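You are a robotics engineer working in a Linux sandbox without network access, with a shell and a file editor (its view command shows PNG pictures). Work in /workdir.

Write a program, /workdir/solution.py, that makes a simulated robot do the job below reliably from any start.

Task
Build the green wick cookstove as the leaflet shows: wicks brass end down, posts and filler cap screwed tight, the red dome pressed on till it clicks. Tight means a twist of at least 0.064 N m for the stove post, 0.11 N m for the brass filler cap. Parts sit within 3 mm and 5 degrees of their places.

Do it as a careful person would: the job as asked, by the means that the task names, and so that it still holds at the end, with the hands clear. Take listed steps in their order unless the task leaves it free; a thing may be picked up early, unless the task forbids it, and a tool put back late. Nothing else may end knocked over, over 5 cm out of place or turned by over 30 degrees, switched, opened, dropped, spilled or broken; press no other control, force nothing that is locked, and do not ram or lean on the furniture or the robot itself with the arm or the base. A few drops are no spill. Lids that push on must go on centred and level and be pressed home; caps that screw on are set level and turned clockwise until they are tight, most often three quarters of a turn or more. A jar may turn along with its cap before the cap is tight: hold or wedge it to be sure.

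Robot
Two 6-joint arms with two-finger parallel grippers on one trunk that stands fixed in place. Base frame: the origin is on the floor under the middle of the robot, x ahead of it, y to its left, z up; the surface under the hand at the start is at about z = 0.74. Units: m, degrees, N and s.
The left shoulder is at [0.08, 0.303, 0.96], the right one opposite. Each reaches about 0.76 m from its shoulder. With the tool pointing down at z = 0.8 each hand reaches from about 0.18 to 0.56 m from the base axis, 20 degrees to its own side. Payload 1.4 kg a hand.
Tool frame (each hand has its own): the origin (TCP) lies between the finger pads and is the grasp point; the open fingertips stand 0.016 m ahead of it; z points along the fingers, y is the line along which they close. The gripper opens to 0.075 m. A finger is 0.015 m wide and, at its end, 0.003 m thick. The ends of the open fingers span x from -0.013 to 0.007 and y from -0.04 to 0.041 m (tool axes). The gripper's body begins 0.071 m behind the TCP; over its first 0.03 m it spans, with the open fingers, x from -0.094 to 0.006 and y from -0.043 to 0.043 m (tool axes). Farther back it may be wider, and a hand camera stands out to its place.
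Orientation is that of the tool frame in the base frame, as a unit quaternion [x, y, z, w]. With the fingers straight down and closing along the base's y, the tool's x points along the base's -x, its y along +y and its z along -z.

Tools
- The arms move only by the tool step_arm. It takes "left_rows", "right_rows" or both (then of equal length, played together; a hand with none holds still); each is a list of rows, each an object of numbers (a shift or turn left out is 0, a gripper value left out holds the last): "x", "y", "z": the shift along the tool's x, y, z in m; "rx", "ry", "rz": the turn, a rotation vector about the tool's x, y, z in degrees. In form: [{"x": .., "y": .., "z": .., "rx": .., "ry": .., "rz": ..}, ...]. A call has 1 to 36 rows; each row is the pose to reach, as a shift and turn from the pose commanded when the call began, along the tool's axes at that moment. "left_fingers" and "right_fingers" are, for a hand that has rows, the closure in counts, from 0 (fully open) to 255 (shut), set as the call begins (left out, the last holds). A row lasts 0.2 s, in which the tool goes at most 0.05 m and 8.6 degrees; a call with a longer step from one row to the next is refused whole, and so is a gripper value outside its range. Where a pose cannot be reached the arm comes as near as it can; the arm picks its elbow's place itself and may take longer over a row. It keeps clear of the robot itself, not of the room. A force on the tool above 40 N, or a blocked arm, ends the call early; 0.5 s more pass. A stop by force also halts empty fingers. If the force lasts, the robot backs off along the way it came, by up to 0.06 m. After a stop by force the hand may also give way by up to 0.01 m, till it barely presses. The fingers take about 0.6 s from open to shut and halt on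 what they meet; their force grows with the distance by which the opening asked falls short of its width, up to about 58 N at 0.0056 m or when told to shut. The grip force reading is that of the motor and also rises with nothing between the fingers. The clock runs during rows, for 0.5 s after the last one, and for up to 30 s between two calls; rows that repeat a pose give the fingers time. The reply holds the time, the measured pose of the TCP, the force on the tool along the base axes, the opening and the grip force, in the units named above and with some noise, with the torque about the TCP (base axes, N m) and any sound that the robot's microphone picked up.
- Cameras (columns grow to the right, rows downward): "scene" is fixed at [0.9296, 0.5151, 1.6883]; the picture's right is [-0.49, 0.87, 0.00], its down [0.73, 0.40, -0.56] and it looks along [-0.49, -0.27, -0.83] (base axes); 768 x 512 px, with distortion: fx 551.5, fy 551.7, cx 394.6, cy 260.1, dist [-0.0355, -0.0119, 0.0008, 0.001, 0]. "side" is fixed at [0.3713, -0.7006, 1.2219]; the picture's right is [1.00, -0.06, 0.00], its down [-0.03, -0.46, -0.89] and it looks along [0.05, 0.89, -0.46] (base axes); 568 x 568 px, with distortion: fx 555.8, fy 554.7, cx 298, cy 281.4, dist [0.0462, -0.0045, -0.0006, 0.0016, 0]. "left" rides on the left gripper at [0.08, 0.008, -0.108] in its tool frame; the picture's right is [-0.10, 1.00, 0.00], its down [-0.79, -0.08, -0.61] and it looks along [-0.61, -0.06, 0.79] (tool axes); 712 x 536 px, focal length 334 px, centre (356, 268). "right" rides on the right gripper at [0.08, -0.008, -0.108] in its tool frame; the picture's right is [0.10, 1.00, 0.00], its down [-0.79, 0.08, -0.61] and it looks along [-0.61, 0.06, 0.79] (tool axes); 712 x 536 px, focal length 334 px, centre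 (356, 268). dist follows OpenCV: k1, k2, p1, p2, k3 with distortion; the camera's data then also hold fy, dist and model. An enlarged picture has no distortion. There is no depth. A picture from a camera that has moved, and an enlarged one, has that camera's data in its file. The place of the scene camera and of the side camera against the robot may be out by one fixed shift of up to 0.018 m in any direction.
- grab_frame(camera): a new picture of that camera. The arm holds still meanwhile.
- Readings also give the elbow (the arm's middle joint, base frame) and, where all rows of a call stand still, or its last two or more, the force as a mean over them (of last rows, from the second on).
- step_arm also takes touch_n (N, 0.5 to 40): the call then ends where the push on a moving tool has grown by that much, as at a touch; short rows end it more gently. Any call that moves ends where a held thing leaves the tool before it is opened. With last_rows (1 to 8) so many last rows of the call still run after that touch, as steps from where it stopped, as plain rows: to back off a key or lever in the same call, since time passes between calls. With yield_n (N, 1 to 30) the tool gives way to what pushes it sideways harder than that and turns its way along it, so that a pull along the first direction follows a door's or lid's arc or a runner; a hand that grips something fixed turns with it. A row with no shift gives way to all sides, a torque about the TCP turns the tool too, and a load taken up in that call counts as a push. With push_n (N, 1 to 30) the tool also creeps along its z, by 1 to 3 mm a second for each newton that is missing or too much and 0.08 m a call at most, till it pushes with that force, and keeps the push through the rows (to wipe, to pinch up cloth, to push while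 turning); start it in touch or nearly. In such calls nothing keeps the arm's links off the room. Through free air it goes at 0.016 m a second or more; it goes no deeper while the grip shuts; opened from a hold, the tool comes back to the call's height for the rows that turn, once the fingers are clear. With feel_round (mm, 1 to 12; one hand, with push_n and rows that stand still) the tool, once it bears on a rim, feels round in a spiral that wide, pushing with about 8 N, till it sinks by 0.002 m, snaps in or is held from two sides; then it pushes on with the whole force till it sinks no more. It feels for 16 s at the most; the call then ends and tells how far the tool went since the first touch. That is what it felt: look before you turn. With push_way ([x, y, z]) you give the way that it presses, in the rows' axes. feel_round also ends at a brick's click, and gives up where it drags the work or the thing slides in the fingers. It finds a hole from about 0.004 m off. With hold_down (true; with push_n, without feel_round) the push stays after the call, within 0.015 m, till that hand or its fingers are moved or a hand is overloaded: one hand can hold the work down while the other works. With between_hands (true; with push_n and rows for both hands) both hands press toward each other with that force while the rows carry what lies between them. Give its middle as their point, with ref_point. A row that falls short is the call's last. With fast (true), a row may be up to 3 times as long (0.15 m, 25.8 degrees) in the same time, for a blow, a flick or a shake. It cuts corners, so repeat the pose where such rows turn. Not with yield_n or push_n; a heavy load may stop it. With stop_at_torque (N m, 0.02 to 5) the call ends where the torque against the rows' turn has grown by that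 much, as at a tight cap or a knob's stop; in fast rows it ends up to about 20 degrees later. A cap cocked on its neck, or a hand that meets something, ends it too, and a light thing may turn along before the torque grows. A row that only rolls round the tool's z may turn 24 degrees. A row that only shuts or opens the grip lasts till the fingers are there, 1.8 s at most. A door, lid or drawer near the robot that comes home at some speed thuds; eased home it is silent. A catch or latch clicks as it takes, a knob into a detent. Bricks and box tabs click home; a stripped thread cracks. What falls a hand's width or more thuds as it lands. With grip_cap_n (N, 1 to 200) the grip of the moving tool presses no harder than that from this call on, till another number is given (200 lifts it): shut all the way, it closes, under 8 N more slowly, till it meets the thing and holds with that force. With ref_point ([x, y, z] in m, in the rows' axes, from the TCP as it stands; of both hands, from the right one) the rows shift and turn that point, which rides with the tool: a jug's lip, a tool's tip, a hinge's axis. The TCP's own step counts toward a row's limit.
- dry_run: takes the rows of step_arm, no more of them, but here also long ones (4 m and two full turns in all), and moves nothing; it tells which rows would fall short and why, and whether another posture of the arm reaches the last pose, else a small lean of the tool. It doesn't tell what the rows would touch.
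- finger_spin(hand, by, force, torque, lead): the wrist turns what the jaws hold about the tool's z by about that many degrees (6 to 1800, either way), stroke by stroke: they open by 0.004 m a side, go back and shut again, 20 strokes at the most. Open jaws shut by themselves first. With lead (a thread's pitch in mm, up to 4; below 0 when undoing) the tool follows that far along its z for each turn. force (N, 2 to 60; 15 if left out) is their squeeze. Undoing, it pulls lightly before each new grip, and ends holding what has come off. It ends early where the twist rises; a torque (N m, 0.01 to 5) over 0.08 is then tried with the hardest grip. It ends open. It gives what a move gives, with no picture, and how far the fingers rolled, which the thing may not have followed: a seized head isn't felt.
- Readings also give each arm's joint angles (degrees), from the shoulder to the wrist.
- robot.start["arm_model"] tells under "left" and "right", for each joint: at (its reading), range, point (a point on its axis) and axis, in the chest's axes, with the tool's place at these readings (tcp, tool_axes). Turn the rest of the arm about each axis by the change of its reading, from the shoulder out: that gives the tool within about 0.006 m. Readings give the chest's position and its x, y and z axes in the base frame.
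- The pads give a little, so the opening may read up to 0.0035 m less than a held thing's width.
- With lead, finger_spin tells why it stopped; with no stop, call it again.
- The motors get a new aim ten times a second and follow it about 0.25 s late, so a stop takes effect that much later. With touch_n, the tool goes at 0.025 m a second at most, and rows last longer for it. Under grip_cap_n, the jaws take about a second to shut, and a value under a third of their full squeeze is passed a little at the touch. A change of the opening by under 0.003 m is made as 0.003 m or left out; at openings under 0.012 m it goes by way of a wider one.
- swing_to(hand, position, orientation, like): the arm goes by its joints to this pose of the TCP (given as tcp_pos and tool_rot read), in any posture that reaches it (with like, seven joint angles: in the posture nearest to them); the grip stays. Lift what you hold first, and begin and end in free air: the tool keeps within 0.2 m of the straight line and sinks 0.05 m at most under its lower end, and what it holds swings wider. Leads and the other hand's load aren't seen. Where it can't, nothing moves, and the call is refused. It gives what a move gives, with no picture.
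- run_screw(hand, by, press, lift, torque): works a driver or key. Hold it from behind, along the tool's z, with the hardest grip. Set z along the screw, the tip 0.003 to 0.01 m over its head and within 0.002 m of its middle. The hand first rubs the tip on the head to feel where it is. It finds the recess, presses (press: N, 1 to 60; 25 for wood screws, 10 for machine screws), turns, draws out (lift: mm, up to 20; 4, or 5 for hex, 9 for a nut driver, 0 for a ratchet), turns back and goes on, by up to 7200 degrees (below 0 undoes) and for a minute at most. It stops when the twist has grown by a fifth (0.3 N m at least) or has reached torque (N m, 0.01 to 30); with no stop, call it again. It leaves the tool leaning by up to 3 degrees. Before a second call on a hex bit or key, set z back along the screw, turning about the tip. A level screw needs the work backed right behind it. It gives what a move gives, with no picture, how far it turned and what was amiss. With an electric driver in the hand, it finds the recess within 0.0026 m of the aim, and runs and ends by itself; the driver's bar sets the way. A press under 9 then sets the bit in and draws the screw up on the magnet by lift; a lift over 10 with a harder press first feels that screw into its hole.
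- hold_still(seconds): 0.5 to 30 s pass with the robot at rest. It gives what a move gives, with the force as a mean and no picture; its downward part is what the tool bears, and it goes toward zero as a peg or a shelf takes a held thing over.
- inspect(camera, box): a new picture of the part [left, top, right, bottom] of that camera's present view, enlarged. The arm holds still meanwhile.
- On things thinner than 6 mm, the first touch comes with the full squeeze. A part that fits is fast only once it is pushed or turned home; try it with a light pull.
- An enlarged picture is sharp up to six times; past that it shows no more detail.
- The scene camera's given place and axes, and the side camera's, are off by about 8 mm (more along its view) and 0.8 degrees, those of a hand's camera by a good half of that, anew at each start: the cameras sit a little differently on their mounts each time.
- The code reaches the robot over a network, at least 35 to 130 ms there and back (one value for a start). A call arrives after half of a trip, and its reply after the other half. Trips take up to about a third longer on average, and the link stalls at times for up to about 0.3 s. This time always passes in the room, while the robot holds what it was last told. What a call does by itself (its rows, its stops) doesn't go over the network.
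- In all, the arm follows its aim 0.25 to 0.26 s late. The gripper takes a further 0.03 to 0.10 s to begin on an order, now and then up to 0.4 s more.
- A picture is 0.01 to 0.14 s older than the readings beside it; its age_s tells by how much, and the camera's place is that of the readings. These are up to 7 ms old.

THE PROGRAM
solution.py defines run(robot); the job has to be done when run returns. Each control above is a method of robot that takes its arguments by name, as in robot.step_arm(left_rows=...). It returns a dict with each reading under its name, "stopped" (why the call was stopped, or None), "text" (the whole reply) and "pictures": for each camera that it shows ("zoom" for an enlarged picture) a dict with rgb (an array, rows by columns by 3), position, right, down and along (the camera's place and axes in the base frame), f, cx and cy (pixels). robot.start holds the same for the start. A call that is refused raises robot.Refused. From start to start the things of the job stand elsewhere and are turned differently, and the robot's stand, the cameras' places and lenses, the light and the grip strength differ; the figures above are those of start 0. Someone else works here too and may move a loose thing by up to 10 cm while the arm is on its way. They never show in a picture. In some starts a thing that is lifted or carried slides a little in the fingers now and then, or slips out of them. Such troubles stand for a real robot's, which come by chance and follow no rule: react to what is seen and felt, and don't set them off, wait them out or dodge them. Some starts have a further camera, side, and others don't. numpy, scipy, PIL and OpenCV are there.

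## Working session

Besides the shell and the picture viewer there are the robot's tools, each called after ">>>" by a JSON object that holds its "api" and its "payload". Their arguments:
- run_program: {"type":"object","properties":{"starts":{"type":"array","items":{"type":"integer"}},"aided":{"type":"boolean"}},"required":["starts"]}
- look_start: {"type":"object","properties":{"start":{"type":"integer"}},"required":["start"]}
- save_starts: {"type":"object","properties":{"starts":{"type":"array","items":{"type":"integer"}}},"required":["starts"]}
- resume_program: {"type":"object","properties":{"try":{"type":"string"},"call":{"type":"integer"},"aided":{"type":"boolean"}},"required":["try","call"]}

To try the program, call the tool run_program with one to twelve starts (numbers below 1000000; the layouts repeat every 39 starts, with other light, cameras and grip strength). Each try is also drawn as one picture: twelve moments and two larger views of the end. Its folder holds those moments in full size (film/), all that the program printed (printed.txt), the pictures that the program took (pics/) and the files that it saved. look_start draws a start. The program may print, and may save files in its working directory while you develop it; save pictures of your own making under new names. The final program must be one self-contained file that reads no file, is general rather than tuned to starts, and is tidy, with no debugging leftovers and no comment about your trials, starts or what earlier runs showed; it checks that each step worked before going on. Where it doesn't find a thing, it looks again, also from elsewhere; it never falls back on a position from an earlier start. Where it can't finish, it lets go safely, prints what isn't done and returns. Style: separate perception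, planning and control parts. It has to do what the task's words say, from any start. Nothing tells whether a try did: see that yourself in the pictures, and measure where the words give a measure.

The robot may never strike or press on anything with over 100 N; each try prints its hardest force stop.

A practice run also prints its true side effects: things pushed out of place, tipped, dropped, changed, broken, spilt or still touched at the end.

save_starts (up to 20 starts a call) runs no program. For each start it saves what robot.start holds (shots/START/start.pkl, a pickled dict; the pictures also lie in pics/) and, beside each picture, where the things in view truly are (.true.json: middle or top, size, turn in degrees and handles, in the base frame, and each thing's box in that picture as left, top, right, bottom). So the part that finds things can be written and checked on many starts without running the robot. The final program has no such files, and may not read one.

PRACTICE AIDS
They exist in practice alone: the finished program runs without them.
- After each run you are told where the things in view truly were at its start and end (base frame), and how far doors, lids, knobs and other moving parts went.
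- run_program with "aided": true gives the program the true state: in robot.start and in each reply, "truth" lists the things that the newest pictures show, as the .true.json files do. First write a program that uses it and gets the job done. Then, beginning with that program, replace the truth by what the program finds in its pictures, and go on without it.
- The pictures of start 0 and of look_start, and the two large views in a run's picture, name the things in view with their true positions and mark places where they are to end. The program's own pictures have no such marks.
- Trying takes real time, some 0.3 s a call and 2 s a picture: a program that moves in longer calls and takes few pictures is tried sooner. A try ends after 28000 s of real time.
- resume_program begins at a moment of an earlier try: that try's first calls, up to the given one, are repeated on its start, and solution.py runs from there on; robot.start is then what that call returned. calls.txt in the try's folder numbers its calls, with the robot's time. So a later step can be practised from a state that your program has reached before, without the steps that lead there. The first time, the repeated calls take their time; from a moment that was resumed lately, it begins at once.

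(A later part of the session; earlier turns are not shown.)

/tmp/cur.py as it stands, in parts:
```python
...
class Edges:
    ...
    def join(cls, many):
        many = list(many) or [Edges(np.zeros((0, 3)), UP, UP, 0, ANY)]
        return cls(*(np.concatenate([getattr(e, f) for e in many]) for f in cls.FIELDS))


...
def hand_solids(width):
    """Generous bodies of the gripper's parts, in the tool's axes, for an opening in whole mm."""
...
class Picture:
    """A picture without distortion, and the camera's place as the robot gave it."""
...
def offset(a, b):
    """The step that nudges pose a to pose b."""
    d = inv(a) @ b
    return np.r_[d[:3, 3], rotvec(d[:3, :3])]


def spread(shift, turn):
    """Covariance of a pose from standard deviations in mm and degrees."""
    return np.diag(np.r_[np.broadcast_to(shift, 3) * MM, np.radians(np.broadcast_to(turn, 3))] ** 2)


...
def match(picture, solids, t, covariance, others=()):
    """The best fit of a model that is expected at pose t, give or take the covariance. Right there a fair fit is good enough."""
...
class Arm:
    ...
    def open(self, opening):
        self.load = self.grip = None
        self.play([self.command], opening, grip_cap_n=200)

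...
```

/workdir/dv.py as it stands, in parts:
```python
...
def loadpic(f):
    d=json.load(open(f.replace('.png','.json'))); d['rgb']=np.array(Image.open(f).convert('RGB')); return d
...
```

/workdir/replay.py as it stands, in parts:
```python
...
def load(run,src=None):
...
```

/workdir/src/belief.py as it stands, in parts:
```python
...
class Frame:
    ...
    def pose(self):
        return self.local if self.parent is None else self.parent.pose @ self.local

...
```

```bash
cd /workdir; ls runs/*/fits.pkl; cat t41.py | head -30; cat > t58.py <<'E'
from dv import *
from eyes import *
import collections
np.set_printoptions(precision=2,suppress=True,linewidth=200)
M={m.name:m for m in globals().copy().values() if isinstance(m,Model)}
R=collections.defaultdict(list)
for run in sys.argv[1:]:
    D=[d for d in pickle.load(open(run+'/fits.pkl','rb')) if d['held'] and d['score']>.5]; cnt=collections.Counter()
    for d in D:
        own=np.linalg.norm(d['fit'][:3,3])<.24
        cnt[d['name'],own]+=1
        if cnt[d['name'],own]>4: continue
        pic=Picture(loadpic(d['file'])); m=M[d['name']]; others=[(M[k].solids if isinstance(k,str) else hand_solids(k),p) for k,p in d['others']]
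        row=[]
        for s in (0,2.5,-2.5,5,10,15,20,-5,-10):
            t=d['fit']@pose([0,0,s*1e-3]); f=match(pic,m.solids,t,spread([1,1.5,1.5],[1.5,2.5,1.5]),others)
            row.append((f.score,offset(d['fit'],f.pose)[2]*1e3))
        print('%-14s'%d['name'],'own' if own else 'oth','n%3d'%d['count'],' '.join('%.2f(%3.0f)'%r for r in row))
E
python t58.py runs/029_start4 | sort | cut -c1-150
```

```text
runs/029_start3/fits.pkl
runs/029_start4/fits.pkl
runs/032_start12/fits.pkl
runs/032_start6/fits.pkl
from dv import *
from parts import *
import parts,vision,collections
M={m.name:m for m in vars(parts).values() if isinstance(m,Model)}
def data(pats,every=1,pick=lambda d:True):
    return [d for p in pats for f in sorted(glob.glob(f'runs/{p}*/fits.pkl')) for k,d in enumerate(pickle.load(open(f,'rb'))) if d['count']>25 and (k%every==0 or d['score']<.6) and pick(d)]
def redo(d,shift=0):
    p=Picture(loadpic(d['file'])); o=[(M[n].solids if isinstance(n,str) else hand_solids(n),t) for n,t in d['others']]
    return match(p,M[d['name']].solids,pose(shift*np.array([.8,-.6,0]))@d['t'],d['cov'],o)
def variant(cone,lift):
    def contrast(self, edges, reach):
        at, normal = self.pixels(edges.point), self.normals(edges)
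        spots = at[:, None] + np.arange(-reach - 2, reach + 3)[None, :, None] * normal[:, None]
        along = (normal[:, ::-1] * [1, -1])[:, None]
        colour = sum(self.sample(spots + k * along) for k in (-1.2, 0, 1.2)) / 3
        inward = (colour[:, :-2] - colour[:, 2:]) / 2
        if lift: inward=inward*(100/(colour[:,1:-1].mean(axis=2,keepdims=True)+15))**lift
        grey = inward.mean(axis=2, keepdims=True)
        vec = 2*inward - grey
        size = np.sqrt(np.mean(vec ** 2, axis=2))
        st=edges.step/np.maximum(np.linalg.norm(edges.step,axis=1,keepdims=True),1e-9)
        wrong_way = np.sum(inward * st[:, None], axis=2) < -cone*size*3**.5
        return np.where(wrong_way, 4 * size / (size + 12), size) * self.inside(spots[:, 1:-1], 2)
    Picture.contrast=contrast
if __name__=='__main__':
  D=data(['029'],6)
  for v in eval(sys.argv[1]):
    variant(*v); P=collections.defaultdict(list); N=collections.defaultdict(list); E=[]
    for d in D:
        if d['score']<.1: continue
filler cap     oth n 36 0.81( -0) 0.81(  0) 0.80( -0) 0.79(  0) 0.40(  8) 0.41( 15) 0.40( 16) 0.80( -1) 0.72( -1)
filler cap     oth n 58 0.76( -0) 0.76(  0) 0.76( -0) 0.77(  0) 0.36(  9) 0.51( 16) 0.50( 17) 0.77( -1) 0.33( -7)
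filler cap     own n 44 0.79( -0) 0.80(  0) 0.80( -0) 0.79(  0) 0.40( 16) 0.39( 17) 0.40( 17) 0.80( -0) 0.81( -1)
filler cap     own n 95 0.84( -0) 0.85( -0) 0.85( -0) 0.84( -0) 0.48( 13) 0.48( 13) 0.48( 18) 0.85( -0) 0.14(-13)
filler cap     own n139 0.86( -0) 0.86(  0) 0.86( -0) 0.86(  0) 0.59( 15) 0.55( 17) 0.54( 16) 0.86( -0) 0.07(-11)
flame spreader oth n 87 0.73( -0) 0.73( -0) 0.74( -0) 0.73( -0) 0.61(  6) 0.60(  6) 0.37( 21) 0.74( -0) 0.62( -1)
flame spreader oth n164 0.75(  0) 0.75(  0) 0.75(  0) 0.75(  0) 0.43(  1) 0.14( 14) 0.17( 21) 0.75(  0) 0.30( -8)
flame spreader oth n195 0.53(  0) 0.53(  0) 0.53(  0) 0.53(  0) 0.53(  0) 0.09( 14) 0.11( 21) 0.53(  0) 0.12(-13)
flame spreader oth n195 0.53(  0) 0.53(  0) 0.53(  0) 0.53(  0) 0.53(  0) 0.09( 14) 0.11( 21) 0.53(  0) 0.13(-13)
flame spreader own n251 0.68(  0) 0.68(  0) 0.68(  0) 0.68(  0) 0.68(  0) 0.26(  6) 0.08( 18) 0.68( -0) 0.68( -0)
flame spreader own n251 0.68(  0) 0.68(  0) 0.68(  0) 0.68(  0) 0.68(  0) 0.26(  6) 0.08( 20) 0.68( -0) 0.68( -0)
flame spreader own n253 0.57( -0) 0.57( -0) 0.57( -0) 0.57( -0) 0.57(  0) 0.57(  0) 0.03( 19) 0.57( -0) 0.57( -0)
flame spreader own n275 0.66( -0) 0.66( -0) 0.66( -0) 0.66(  0) 0.66(  0) 0.66(  0) 0.03( 19) 0.66( -0) 0.66( -0)
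inner sleeve   oth n108 0.83( -0) 0.83( -0) 0.83( -0) 0.83( -0) 0.83( -0) 0.55( 11) 0.51( 19) 0.83( -0) 0.83( -0)
inner sleeve   oth n216 0.80( -0) 0.80( -0) 0.80( -0) 0.80( -0) 0.48(  9) 0.53( 17) 0.53( 17) 0.80( -0) 0.42( -9)
inner sleeve   own n260 0.70( -0) 0.70( -0) 0.70( -0) 0.70( -0) 0.70( -0) 0.28( 14) 0.28( 15) 0.70( -0) 0.60( -1)
inner sleeve   own n360 0.72( -0) 0.72( -0) 0.72( -0) 0.72( -0) 0.72( -0) 0.27( 15) 0.30( 21) 0.72( -0) 0.58( -1)
inner sleeve   own n392 0.56( -0) 0.56( -0) 0.56( -0) 0.56( -0) 0.56( -0) 0.19( 13) 0.20( 15) 0.56( -0) 0.48( -1)
inner sleeve   own n392 0.56( -0) 0.56( -0) 0.56( -0) 0.56( -0) 0.56( -0) 0.19( 13) 0.21( 17) 0.56( -0) 0.48( -1)
outer sleeve   oth n105 0.88(  0) 0.88(  0) 0.88(  0) 0.83(  2) 0.83(  2) 0.27( 16) 0.38( 19) 0.87( -0) 0.88( -0)
outer sleeve   oth n298 0.83( -0) 0.83( -0) 0.83( -0) 0.83( -0) 0.83( -0) 0.51( 16) 0.57( 16) 0.83( -0) 0.83( -0)
outer sleeve   own n325 0.77( -0) 0.77( -0) 0.77( -0) 0.77( -0) 0.77( -0) 0.74(  1) 0.20( 18) 0.77( -0) 0.62( -1)
outer sleeve   own n337 0.74( -0) 0.74( -0) 0.74( -0) 0.74( -0) 0.74( -0) 0.74( -0) 0.17( 18) 0.74( -0) 0.59( -1)
outer sleeve   own n358 0.72( -0) 0.72( -0) 0.72( -0) 0.72( -0) 0.72( -0) 0.72( -0) 0.21( 14) 0.72( -0) 0.58( -1)
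post           oth n 41 0.94( -0) 0.94(  0) 0.94( -1) 0.93(  0) 0.88(  9) 0.88( 14) 0.88( 20) 0.94( -1) 0.94( -1)
post           oth n 81 0.90( -1) 0.90( -0) 0.90( -1) 0.90( -0) 0.85( 12) 0.84( 15) 0.84( 20) 0.90( -1) 0.78(-11)
post           own n 64 0.88( -1) 0.87( -0) 0.87( -3) 0.87(  1) 0.81(  9) 0.79( 14) 0.80( 17) 0.87( -4) 0.87( -7)
post           own n100 0.88( -0) 0.88(  1) 0.88( -2) 0.88(  2) 0.88(  4) 0.82( 10) 0.82( 15) 0.88( -3) 0.86(-10)
post           own n101 0.86( -1) 0.86(  0) 0.87( -2) 0.86(  1) 0.81(  7) 0.82( 13) 0.80( 17) 0.87( -4) 0.88( -6)
red dome       oth n 17 0.94(  0) 0.94(  0) 0.93( -0) 0.93(  1) 0.93(  1) 0.31( 16) 0.00( 20) 0.93( -1) 0.39(-11)
red dome       oth n 44 0.92(  0) 0.92(  0) 0.92( -0) 0.92(  0) 0.42(  3) 0.28( 17) 0.27( 18) 0.92( -0) 0.38( -7)
red dome       own n 61 0.88( -0) 0.88( -0) 0.88( -0) 0.88(  0) 0.68(  0) 0.23( 10) 0.24( 18) 0.87( -0) 0.87( -0)
red dome       own n117 0.86( -0) 0.86( -0) 0.86( -0) 0.86( -0) 0.17(  7) 0.25( 17) 0.25( 18) 0.87( -0) 0.29( -7)
red dome       own n191 0.88( -0) 0.88(  0) 0.88( -0) 0.88(  0) 0.12(  9) 0.28( 16) 0.43( 22) 0.88( -0) 0.17( -8)
wick           oth n 43 0.84(  0) 0.84(  0) 0.84( -0) 0.84(  1) 0.74(  9) 0.75( 10) 0.68( 19) 0.87( -1) 0.87( -1)
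wick           oth n 48 0.85(  0) 0.85(  0) 0.85( -0) 0.85(  1) 0.78(  9) 0.78( 11) 0.79( 18) 0.85( -1) 0.68( -5)
wick           oth n 71 0.77(  0) 0.76(  0) 0.76( -0) 0.76(  1) 0.69( 10) 0.65( 14) 0.63( 17) 0.76( -1) 0.63( -4)
wick           oth n 72 0.77(  0) 0.77(  0) 0.76( -0) 0.77(  1) 0.67(  8) 0.64( 15) 0.62( 19) 0.76( -1) 0.54(-10)
wick           own n 35 0.69( -0) 0.69(  1) 0.69( -1) 0.69(  2) 0.71(  4) 0.44( 15) 0.44( 17) 0.69( -2) 0.70( -4)
wick           own n 84 0.75( -0) 0.75(  0) 0.74( -1) 0.75(  1) 0.77(  2) 0.53( 11) 0.47( 18) 0.75( -2) 0.74( -3)
wick           own n117 0.65(  1) 0.66(  1) 0.65(  0) 0.65(  2) 0.64(  3) 0.49( 13) 0.51( 19) 0.65( -0) 0.64( -2)
wick           own n117 0.66(  0) 0.65(  1) 0.65( -0) 0.64(  1) 0.64(  2) 0.48( 13) 0.50( 20) 0.65( -1) 0.65( -2)
```

```bash
cd /workdir && wc -l src/*.py
```

```text
   135 src/arm.py
   151 src/belief.py
    97 src/devrec.py
    12 src/exp0.py
    32 src/exp1.py
    10 src/exp10.py
    11 src/exp11.py
    12 src/exp12.py
    23 src/exp13.py
    48 src/exp14.py
    22 src/exp15.py
    35 src/exp16.py
    12 src/exp17.py
    21 src/exp18.py
    17 src/exp19.py
    59 src/exp2.py
     9 src/exp20.py
    42 src/exp21.py
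    24 src/exp22.py
     6 src/exp23.py
    22 src/exp24.py
    39 src/exp3.py
    31 src/exp3a.py
    20 src/exp4.py
    23 src/exp5.py
    31 src/exp6.py
    32 src/exp7.py
    32 src/exp8.py
    17 src/exp9.py
    25 src/exp_base.py
   125 src/eyes.py
   112 src/finding.py
   310 src/fitter.py
    10 src/head.py
   119 src/job.py
   134 src/kin.py
    92 src/old_survey.py
   108 src/parts.py
   160 src/planning.py
   200 src/room.py
   180 src/shapes.py
   141 src/staging.py
   191 src/vision.py
   148 src/work.py
  3080 total
```

```bash
cd /workdir && cat src/fitter.py src/job.py
```

```text
from work import *


class Unseen(Trouble):
    """A thing does not show where it should be."""

    def __init__(self, thing):
        super().__init__(f'the {thing.model.name} is not where it should be')
        self.thing = thing


class Fitter:
    """Picks parts up, brings them to their seats and fastens them."""
    TRIES = 5
    AIMS = [(0, 0)] * 2 + [polar(0.8, way) for way in (0, 120, 240)] + [polar(1.4, way) for way in (60, 180, 300)]

    def __init__(self, cell):
        self.cell, self.eyes, self.belief = cell, cell.eyes, cell.belief

    def holder(self, part):
        return next((arm for arm in self.cell.arms if arm.load is part), None)

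    def plan(self, part, seat, origin=None):
        """The cost, the arm and the hold that serve best to take a part to the seat, from another seat or from where it stands."""
        origin = origin or Seat(None, part.pose, rise=part.seat.rise / MM if part.seat else 30)
        stations = [(origin.pose, origin.rise), (seat.pose, seat.rise)]
        (cost, poses), arm = min(((self.cell.reach(arm, [part]).carry(GRIPS[part.model], stations), arm) for arm in self.cell.arms),
                                 key=lambda option: option[0][0])
        return cost, arm, inv(origin.pose) @ poses[0] if cost < np.inf else None

    def close_in(self, arm, part, grip, hold):
        """Brings the open fingers round the part, which is measured on the way."""
        above = 0.025 if part.model is TANK else part.model.height - hold[2, 3] + 0.019
        base, expected = part.parent or part, part.pose
        things = [part] if base is part else [base, part]
        hover = lambda height: arm.mover().column(part.pose @ hold, (part.pose @ hold)[2, 3] + height)
        out, down = np.hypot(*hold[:2, 2]), -hold[2, 2]
        back = np.clip(((hold[2, 3] + above + 0.035) * out - 0.055) / down, 0, 0.1)
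        lookouts = [raised((part.pose @ hold), above + 0.035) @ pose(-share * back * np.array([-down, 0, out])) for share in (1, 0.5)]
        self.cell.travel(arm, lookouts + [hover(above + 0.035)], max(grip.opening, 0.05))
        self.belief.loosen(base, leeway(base))
        fits = self.eyes.look([arm], things, widely=[base])
        if not fits[base].good and fits[base].count < 40 and self.cell.face(arm, apply(part.pose, part.model.middle), 0.22):
            fits = self.eyes.look([arm], things, widely=[base])
        if not fits[base].good and (fits[base].count > 40 or not fits[part].good):
            raise Unseen(base)
        if np.linalg.norm((part.pose - expected)[:3, 3]) > 0.015:
            raise Trouble(f'the {part.model.name} has moved')
        aim = hover(above)
        if np.linalg.norm((aim - arm.pose)[:2, 3]) > 0.04:
            self.cell.travel(arm, [hover(above + 0.01), hover(above + 0.03)], grip.opening)
        arm.creep(arm.pose, aim, 0.012, opening=grip.opening, rest=1)
        fit = self.eyes.look([arm], [part])[part]
        if not fit.good and (fit.count > 25 or not fits[part].good):
            raise Unseen(base if fits[part].good else part)
        target = part.pose @ hold
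        for goal in (hover(above - 0.003), blend(hover(above), target, 0.5), target):
            arm.creep(aim, goal, 0.008)
            aim = goal
            if arm.pose[2, 3] > goal[2, 3] + 0.006:
                raise Trouble(f'the fingers do not get round the {part.model.name}')
        arm.settle(target, within=0.8 * MM, tries=4)
        debug('arm', 'at grip', arm, target)

    def seize(self, arm, part, grip, hold):
        self.close_in(arm, part, grip, hold)
        if not arm.shut(grip):
            raise Trouble(f'the fingers missed the {part.model.name}')
        debug('arm', 'gripped', arm, part.pose @ hold)
        self.belief.attach(part, arm.tool)
        arm.load = part

    def pick(self, part, seat):
        """Takes the part out of where it stands, in a way that suits the seat. Returns the arm."""
        cost, arm, hold = self.plan(part, seat)
        if cost == np.inf:
            raise Trouble(f'no arm can take the {part.model.name} to its place')
        debug('PLAN', part.model.name, arm.side, round(cost, 2), round(np.degrees(np.arccos(-hold[2, 2]))), round(bearing((part.pose @ hold)[:3, 1]) - 90))
        self.seize(arm, part, GRIPS[part.model], hold)
        arm.lift(part.seat.rise if part.seat else 0.03, 0.008)
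        self.belief.loosen(part, leeway(part))
        self.eyes.look([arm], [part], widely=[part])
        debug('held', offset(inv(hold), part.local) * U)
        return arm

    def tow(self, thing, tow):
        """Pulls a standing thing over the table, lets go of it and finds it anew."""
        arm = next(arm for arm in self.cell.arms if arm.side == tow.side)
        self.cell.park(self.cell.partner(arm))
        self.seize(arm, thing, tow.grip, tow.hold)
        path = [thing.pose @ inv(tow.poses[0]) @ t @ tow.hold for t in tow.poses[1:]]
        drag = unit(path[-1][:3, 3] - arm.pose[:3, 3]) * (3.5 if thing.model is TANK else 1.0)
        arm.follow([arm.loaded(t, t[:3, 3], drag) for t in path], pace=0.01, swing=4)
        debug('arm', 'towed', arm, path[-1])
        arm.go(arm.pose, rest=1)
        self.belief.reset(thing, standing(thing.pose), None, STANDING)
        arm.open(tow.grip.opening)
        arm.lift(0.05)
        self.cell.find_again(thing)
        debug('TOWED', offset(tow.poses[-1], thing.pose) * U, thing.pose[:2, 3], round(bearing(thing.pose[:3, 0])))

    def over(self, arm, seat, turn, height):
        """The tool's pose that has its load that high over the seat."""
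        return raised(turned(seat.pose, turn) @ inv(arm.load.local), height)

    def sight(self, arm, part, seat, near):
        """Measures the part, what its seat is on and the parts next to it. Returns those that were seen."""
        mouth = apply(seat.pose, seat.depth * UP)
        beside = {SPREADER: INNER, RING: POST}.get(part.model)
        base = [] if seat.parent is None else [seat.parent]
        things = base + [part] + [o for o in self.cell.things(beside) if o.parent is seat.parent]
        points = np.concatenate([outline(part), cube(mouth, 0.04)] + [outline(o) for o in base if not near])
        fits = self.eyes.look(self.cell.onlookers(arm, mouth + 0.02 * UP), things, points, [part] + base)
        return [thing for thing in things if fits[thing].good]

    def line_up(self, arm, seat):
        """Brings the load high over the seat. Returns its turn against the seat."""
        part, expected = arm.load, seat.pose
        cost, t = self.cell.reach(arm, [part]).at(seat.pose, inv(part.local), GRIPS[part.model], seat.rise)
        if cost == np.inf:
            raise Trouble(f'the {part.model.name} cannot be put down as it is held')
        turn = seat.turn(t @ part.local)
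        self.cell.travel(arm, [arm.mover().column(t, t[2, 3] + max(seat.rise, 0.06) + 0.001)])
        for thing in filter(None, (part, seat.parent)):
            self.belief.loosen(thing, leeway(thing))
        seen = self.sight(arm, part, seat, near=False)
        for thing in filter(None, (seat.parent, part)):
            if thing not in seen:
                raise Unseen(thing)
        if np.linalg.norm((seat.pose - expected)[:3, 3]) > 0.015:
            raise Trouble(f'the {seat.parent.model.name} has moved')
        return turn

    def lower(self, arm, seat, turn, drop, wiggle=0.0):
        """Lowers the load by drop and steers it toward the seat's axis, twisting it to and fro by wiggle."""
        height = seat.miss(arm.load.pose)[1]
        turns = [turn + wiggle, turn - wiggle, turn] if wiggle else [turn]
        arm.descend(drop, *(self.over(arm, seat, t, height) for t in turns), pace=0.004 if height < seat.depth + 0.008 else 0.012)
        debug('rel', 'drop %.1f' % (drop * 1e3), arm, seat)

    def sink(self, arm, seat, turn, free):
        """Feels the load into the seat, in small steps at its mouth. Free is the upward force that the arm reads when it meets
        nothing. Tells whether the load came to rest in the seat."""
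        part, stalls, waits = arm.load, 0, 0
        for _ in range(30):
            aside, height, _ = seat.miss(part.pose)
            push = arm.force[2] - free
            if height < seat.rest + (2.2 if push > 2.5 else -2.0) * MM:
                return True
            if push > 2.5:
                stalls += 1
                if stalls > (5 if height < seat.depth - 2.5 * MM else 2):
                    break
                if stalls % 3 == 1:
                    self.belief.loosen(part, leeway(part) / 9)
                    self.sight(arm, part, seat, near=True)
                    if seat.miss(part.pose)[1] < seat.rest + 2.2 * MM:
                        return True
                self.lower(arm, seat, turn, (0.4 if push < 4.5 else 0) * MM, min(12.0, np.degrees(2 * MM / part.model.radius)))
            elif height < seat.depth - 2.5 * MM:
                self.lower(arm, seat, turn, np.clip(height - seat.rest + MM, 1.5 * MM, 0.016))
            else:
                astray = aside > seat.play + 0.6 * MM and 0 < height - seat.depth < 3 * MM and waits < 2
                waits += astray
                self.lower(arm, seat, turn, (0.5 if astray else 2.4) * MM)
        return part.model in THREADS and seat.miss(part.pose)[1] < (seat.depth + seat.rest) / 2

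    def insert(self, arm, seat, turn):
        """Brings the load from over the seat to rest in it. If it is caught at the mouth, comes down anew, a little aside."""
        part, near = arm.load, seat.depth + 0.007
        for aim in map(seat.shifted, self.AIMS):
            forces = []
            for height in np.r_[np.arange(near + 0.014, seat.miss(part.pose)[1] - 0.004, 0.03)[::-1], near + 0.005, near]:
                self.lower(arm, aim, turn, max(MM, seat.miss(part.pose)[1] - height))
                forces.append(arm.force[2])
            self.belief.loosen(part, leeway(part) / 9)
            if part not in self.sight(arm, part, seat, near=True):
                raise Unseen(part)
            if self.sink(arm, aim, turn, max(forces[-2:])):
                return
            debug('HOP', part.model.name)
            if part.model in THREADS:
                self.lower(arm, seat, turn + 30, 0)
            arm.lift(near + 0.025 - seat.miss(part.pose)[1], 0.005)
            for thing in filter(None, (part, seat.parent)):
                self.belief.loosen(thing, leeway(thing))
            self.sight(arm, part, seat, near=False)
        raise Trouble(f'the {part.model.name} does not go into its place')

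    def press(self, arm, seat, turn):
        """Pushes the load straight down, ever harder, till it clicks."""
        t, foot, clicked = self.over(arm, seat, turn, 0), seat.pose[:3, 3], False
        for force in (9, 15, 21, 27, 33):
            if not clicked:
                arm.follow([arm.loaded(t, foot, -force * UP)], pace=0.004, rest=2)
                debug('rel', 'f%d' % force, arm, seat)
                clicked = any(sound in arm.text for sound in ('snap', 'click'))
        arm.go(t, pace=0.006)
        if not clicked:
            raise Trouble(f'the {arm.load.model.name} does not click')

    def withdraw(self, arm, part):
        """Opens the fingers and lifts them off the part."""
        arm.open(GRIPS[part.model].opening)
        arm.lift(part.pose[2, 3] + part.model.height + 0.035 - arm.pose[2, 3], 0.012)

    def check(self, arm, part, seat, height):
        """Makes sure that the part, which the hand has left, stands in the seat at that height."""
        if seat.parent is not None:
            self.belief.loosen(seat.parent, leeway(seat.parent) / 4)
        seen = part in self.sight(arm, part, seat, near=True)
        if not seen and self.cell.face(arm, apply(part.pose, part.model.middle), 0.25, veer=30):
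            seen = part in self.sight(arm, part, seat, near=False)
        aside, above, tilt = seat.miss(part.pose)
        debug('SEATED', part.model.name, seen, np.array([aside * 1e3, (above - height) * 1e3, tilt]))
        if not seen:
            raise Unseen(part)
        if seat.parent is not None and (aside > 2.7 * MM or abs(above - height) > 2.2 * MM or tilt > 4):
            raise Trouble(f'the {part.model.name} does not sit right')

    def place(self, arm, seat):
        """Puts the load into the seat and lets go of it."""
        part = arm.load
        turn = self.line_up(arm, seat)
        self.insert(arm, seat, turn)
        snaps = part.model is DOME and seat.parent is self.cell.tank
        if snaps:
            self.press(arm, seat, turn)
        height, play = 0 if snaps else seat.rest, seat.play / MM
        self.belief.reset(part, raised(turned(seat.local, seat.turn(part.pose)), height), seat.parent, spread([play, play, 1], [1, 1, 1]))
        part.seat = seat if seat.parent else None
        self.withdraw(arm, part)
        self.check(arm, part, seat, height)

    def recover(self, part, trouble):
        """Brings the hands and the belief into a state from which the part can be tried again."""
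        debug('TROUBLE', trouble)
        for arm in self.cell.arms:
            if arm.load is part and not arm.holds():
                arm.load, trouble = None, Unseen(part)
                self.belief.attach(part, None)
            if arm.load is None and arm.grip is not None:
                arm.open(arm.grip.opening)
            if arm.watching is None:
                arm.lift(0.05)
        if isinstance(trouble, Unseen) and not self.holder(trouble.thing):
            self.cell.find_again(trouble.thing)

    def persist(self, part, action):
        """Does something with the part, and tries again after a trouble."""
        for left in reversed(range(self.TRIES)):
            try:
                return action()
            except Trouble as trouble:
                if not left:
                    raise
                self.recover(part, trouble)

    def move(self, part, seat):
        self.persist(part, lambda: self.place(self.holder(part) or self.pick(part, seat), seat))

    def stroke(self, arm, part, at, start, end, harder):
        """Takes a new grip and turns the part clockwise. Returns the turn that it got to and the twist that it felt there."""
        arm.settle(at(start), within=MM, tries=2)
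        if not arm.shut(GRIPS[part.model], harder):
            raise Trouble(f'the fingers missed the {part.model.name}')
        arc = lambda a, b: [arm.loaded(at(turn), part.pose[:3, 3], -1.5 * UP) for turn in np.linspace(a, b, int(abs(a - b) / 10) + 2)]
        arm.follow(arc(start, end), stop_at_torque=THREADS[part.model][0] + 0.04)
        now = start + np.degrees(rotvec(arm.pose[:3, :3] @ at(start)[:3, :3].T)[2])
        debug('arm', 'turned %.0f' % (start - now), arm, at(now))
        twists = [] if arm.stopped else [arm.torque[2]]
        while now > end + 4 and len(twists) < 3:
            arm.follow(arc(now, now - 6)[1:], swing=3.5)
            now, twists = now - 6, twists + [arm.torque[2]]
        debug('twists', np.array(twists))
        return now, np.mean(twists or 0)

    def tighten(self, part, seat):
        """Screws a part that rests on its thread down till it is home and two strokes running find it tight."""
        grip, (tight, usual) = GRIPS[part.model], THREADS[part.model]
        (_, hold, start, end), arm = min(((self.cell.reach(arm, [part]).twist(part.pose, grip), arm) for arm in self.cell.arms),
                                         key=lambda option: option[0][0])
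        debug('TWIST', part.model.name, arm.side, round(np.degrees(np.arccos(-hold[2, 2]))), hold[2, 3], start - end)
        if start - end < 25:
            raise Trouble(f'no arm can turn the {part.model.name}')
        spin, now, total, running = seat.turn(part.pose), (start + end) / 2, 0, 0
        at = lambda turn: raised(turned(seat.pose, spin + turn), seat.rest / 2) @ hold
        self.cell.park(self.cell.partner(arm))
        self.close_in(arm, part, grip, inv(part.pose) @ at(now))
        while running < 2:
            if total > 2 * usual:
                raise Trouble(f'the {part.model.name} does not get tight')
            begin = min(start, now + 50) if running else start
            arm.go(*map(at, np.linspace(now, begin, 12)))
            now, twist = self.stroke(arm, part, at, begin, max(end, begin - 50) if running else end, max(1, total / usual - 0.2))
            arm.open(grip.opening)
            self.belief.loosen(seat.parent, leeway(seat.parent) / 16)
            self.belief.loosen(part, spread([0, 0, 0.5], 0))
            self.eyes.look([arm], [seat.parent, part])
            total, running = total + max(begin - now, 30), running + 1 if twist > tight + 0.025 else 0
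            debug('screwed', round(total), np.array(seat.miss(part.pose)) * [1e3, 1e3, 1])
        arm.go(*map(at, np.linspace(now, (start + end) / 2, 8)))
        self.withdraw(arm, part)
        self.check(arm, part, seat, 0)

    def fit(self, part, seat):
        """Puts the part in its seat for good."""
        self.move(part, seat)
        if part.model in THREADS:
            self.persist(part, lambda: self.tighten(part, seat))
from fitter import *
from contextlib import suppress


class Job:
    """Builds the stove in the leaflet's order."""
    AWKWARD = 3.0

    def __init__(self, robot):
        self.cell = Cell(robot)
        self.fitter = Fitter(self.cell)
        self.layout, self.done = None, []

    def free_seats(self, model):
        taken = [part.seat.local for part in self.cell.things(model) if part.parent is self.cell.tank]
        return [seat for seat in seats_on(self.cell.tank, model) if not any(np.allclose(seat.local, local) for local in taken)]

    def next_pair(self, model):
        """The next part of that kind and its seat: the part nearest to the arm on its side, and the seat farthest from it."""
        parts = [part for part in self.cell.things(model) if part not in self.done]
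        shoulder = min((arm.kin.base for arm in self.cell.arms), key=lambda base: np.linalg.norm(base - parts[0].pose[:3, 3]))
        away = lambda frame: np.linalg.norm((frame.pose[:3, 3] - shoulder)[:2])
        return min(parts, key=away), max(self.free_seats(model), key=away)

    def to_do(self):
        every = [model for model, (places, _, _) in ASSEMBLY.items() for _ in places]
        return every[len(self.done):]

    def stopover(self, part, spots, onward=lambda spot: 0.0):
        """The best of the spots to set a part down at, counting the onward cost from there, or None."""
        best = np.inf, None
        for spot in spots:
            if best[0] > 1.5:
                best = min(best, (self.fitter.plan(part, spot)[0] + onward(spot), spot), key=lambda option: option[0])
        return best[1]

    def clear_away(self, part, trail):
        """Moves a small part off the tank's trail."""
        seat = seats_on(self.cell.tank, part.model)[0]
        spot = self.stopover(part, self.layout.spots(part, trail[-1] @ seat.local, seat.rise, trail))
        if spot is None:
            raise Trouble(f'there is no room for the {part.model.name}')
        debug('STAGE', part.model.name, spot.pose[:2, 3])
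        self.fitter.move(part, spot)

    def draw_near(self, thing):
        """Tows the thing once, if that helps, or first clears a small part out of its way. Tells whether there was anything to do."""
        tow = self.layout.tow(thing, lambda apart: {arm.side: self.cell.reach(arm, apart) for arm in self.cell.arms})
        if tow is not None and tow.swept:
            self.clear_away(tow.swept[0], tow.poses)
        elif tow is not None:
            debug('TOW', thing.model.name, tow.side, np.round(tow.grip.spots[0][:2]), round(np.degrees(np.arccos(-tow.hold[2, 2]))), [(t[:2, 3], round(bearing(t[:3, 0]))) for t in (tow.poses[0], tow.poses[-1])])
            self.fitter.tow(thing, tow)
        return tow is not None

    def arrange(self):
        """Brings the tank to where the arms work well on it."""
        tank = self.cell.tank
        for _ in range(10):
            if not self.fitter.persist(tank, lambda: self.draw_near(tank)):
                break

    def fetch(self, part, seat):
        """Brings a part nearer if it is awkward to take to its seat in one go. A post stops over on another stud."""
        direct = self.fitter.plan(part, seat)[0]
        for _ in range(3):
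            if part.model is RING and direct > self.AWKWARD and self.fitter.persist(part, lambda: self.draw_near(part)):
                direct = self.fitter.plan(part, seat)[0]
        if direct > self.AWKWARD and part.model is not WICK:
            onward = lambda spot: self.fitter.plan(part, seat, spot)[0]
            spots = self.free_seats(POST) if part.model is POST else self.layout.spots(part, seat.pose, seat.rise)
            spot = self.stopover(part, spots, onward)
            if spot is not None and onward(spot) < direct - 1.5:
                debug('STAGE', part.model.name, spot.pose[:2, 3])
                self.fitter.move(part, spot)

    def assemble(self):
        for model in self.to_do():
            debug('checkpoint', model.name, self)
            part, seat = self.next_pair(model)
            self.fetch(part, seat)
            self.fitter.fit(part, seat)
            self.done.append(part)
            debug('truth', model.name)

    def set_aside(self, arm):
        """Puts down what the hand still holds: back into its block, or on a free spot of the table."""
        part = arm.load
        homes = [part.seat] if part.seat and part.seat.parent.model in STOCK else []
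        for seat in homes + self.layout.spots(part, part.pose, 0.03):
            with suppress(Trouble):
                if arm.load is part:
                    self.fitter.place(arm, seat)

    def finish(self):
        """Leaves both hands empty, open and clear of the work."""
        for arm in self.cell.arms:
            if arm.load is not None and arm.load.model is not TANK and arm.holds():
                self.set_aside(arm)
            with suppress(Trouble):
                if arm.grip is not None:
                    arm.open(arm.grip.opening)
                    arm.lift(0.05)
                self.cell.park(arm)

    def run(self):
        try:
            self.cell.survey()
            self.layout = Layout(self.cell.eyes.things)
            debug('checkpoint', 'arrange', self)
            self.arrange()
            self.assemble()
        except Trouble as trouble:
            print(f'Stopped because {trouble}. Not done:', ', '.join(model.name for model in self.to_do()))
        self.finish()


def run(robot):
    Job(robot).run()
```

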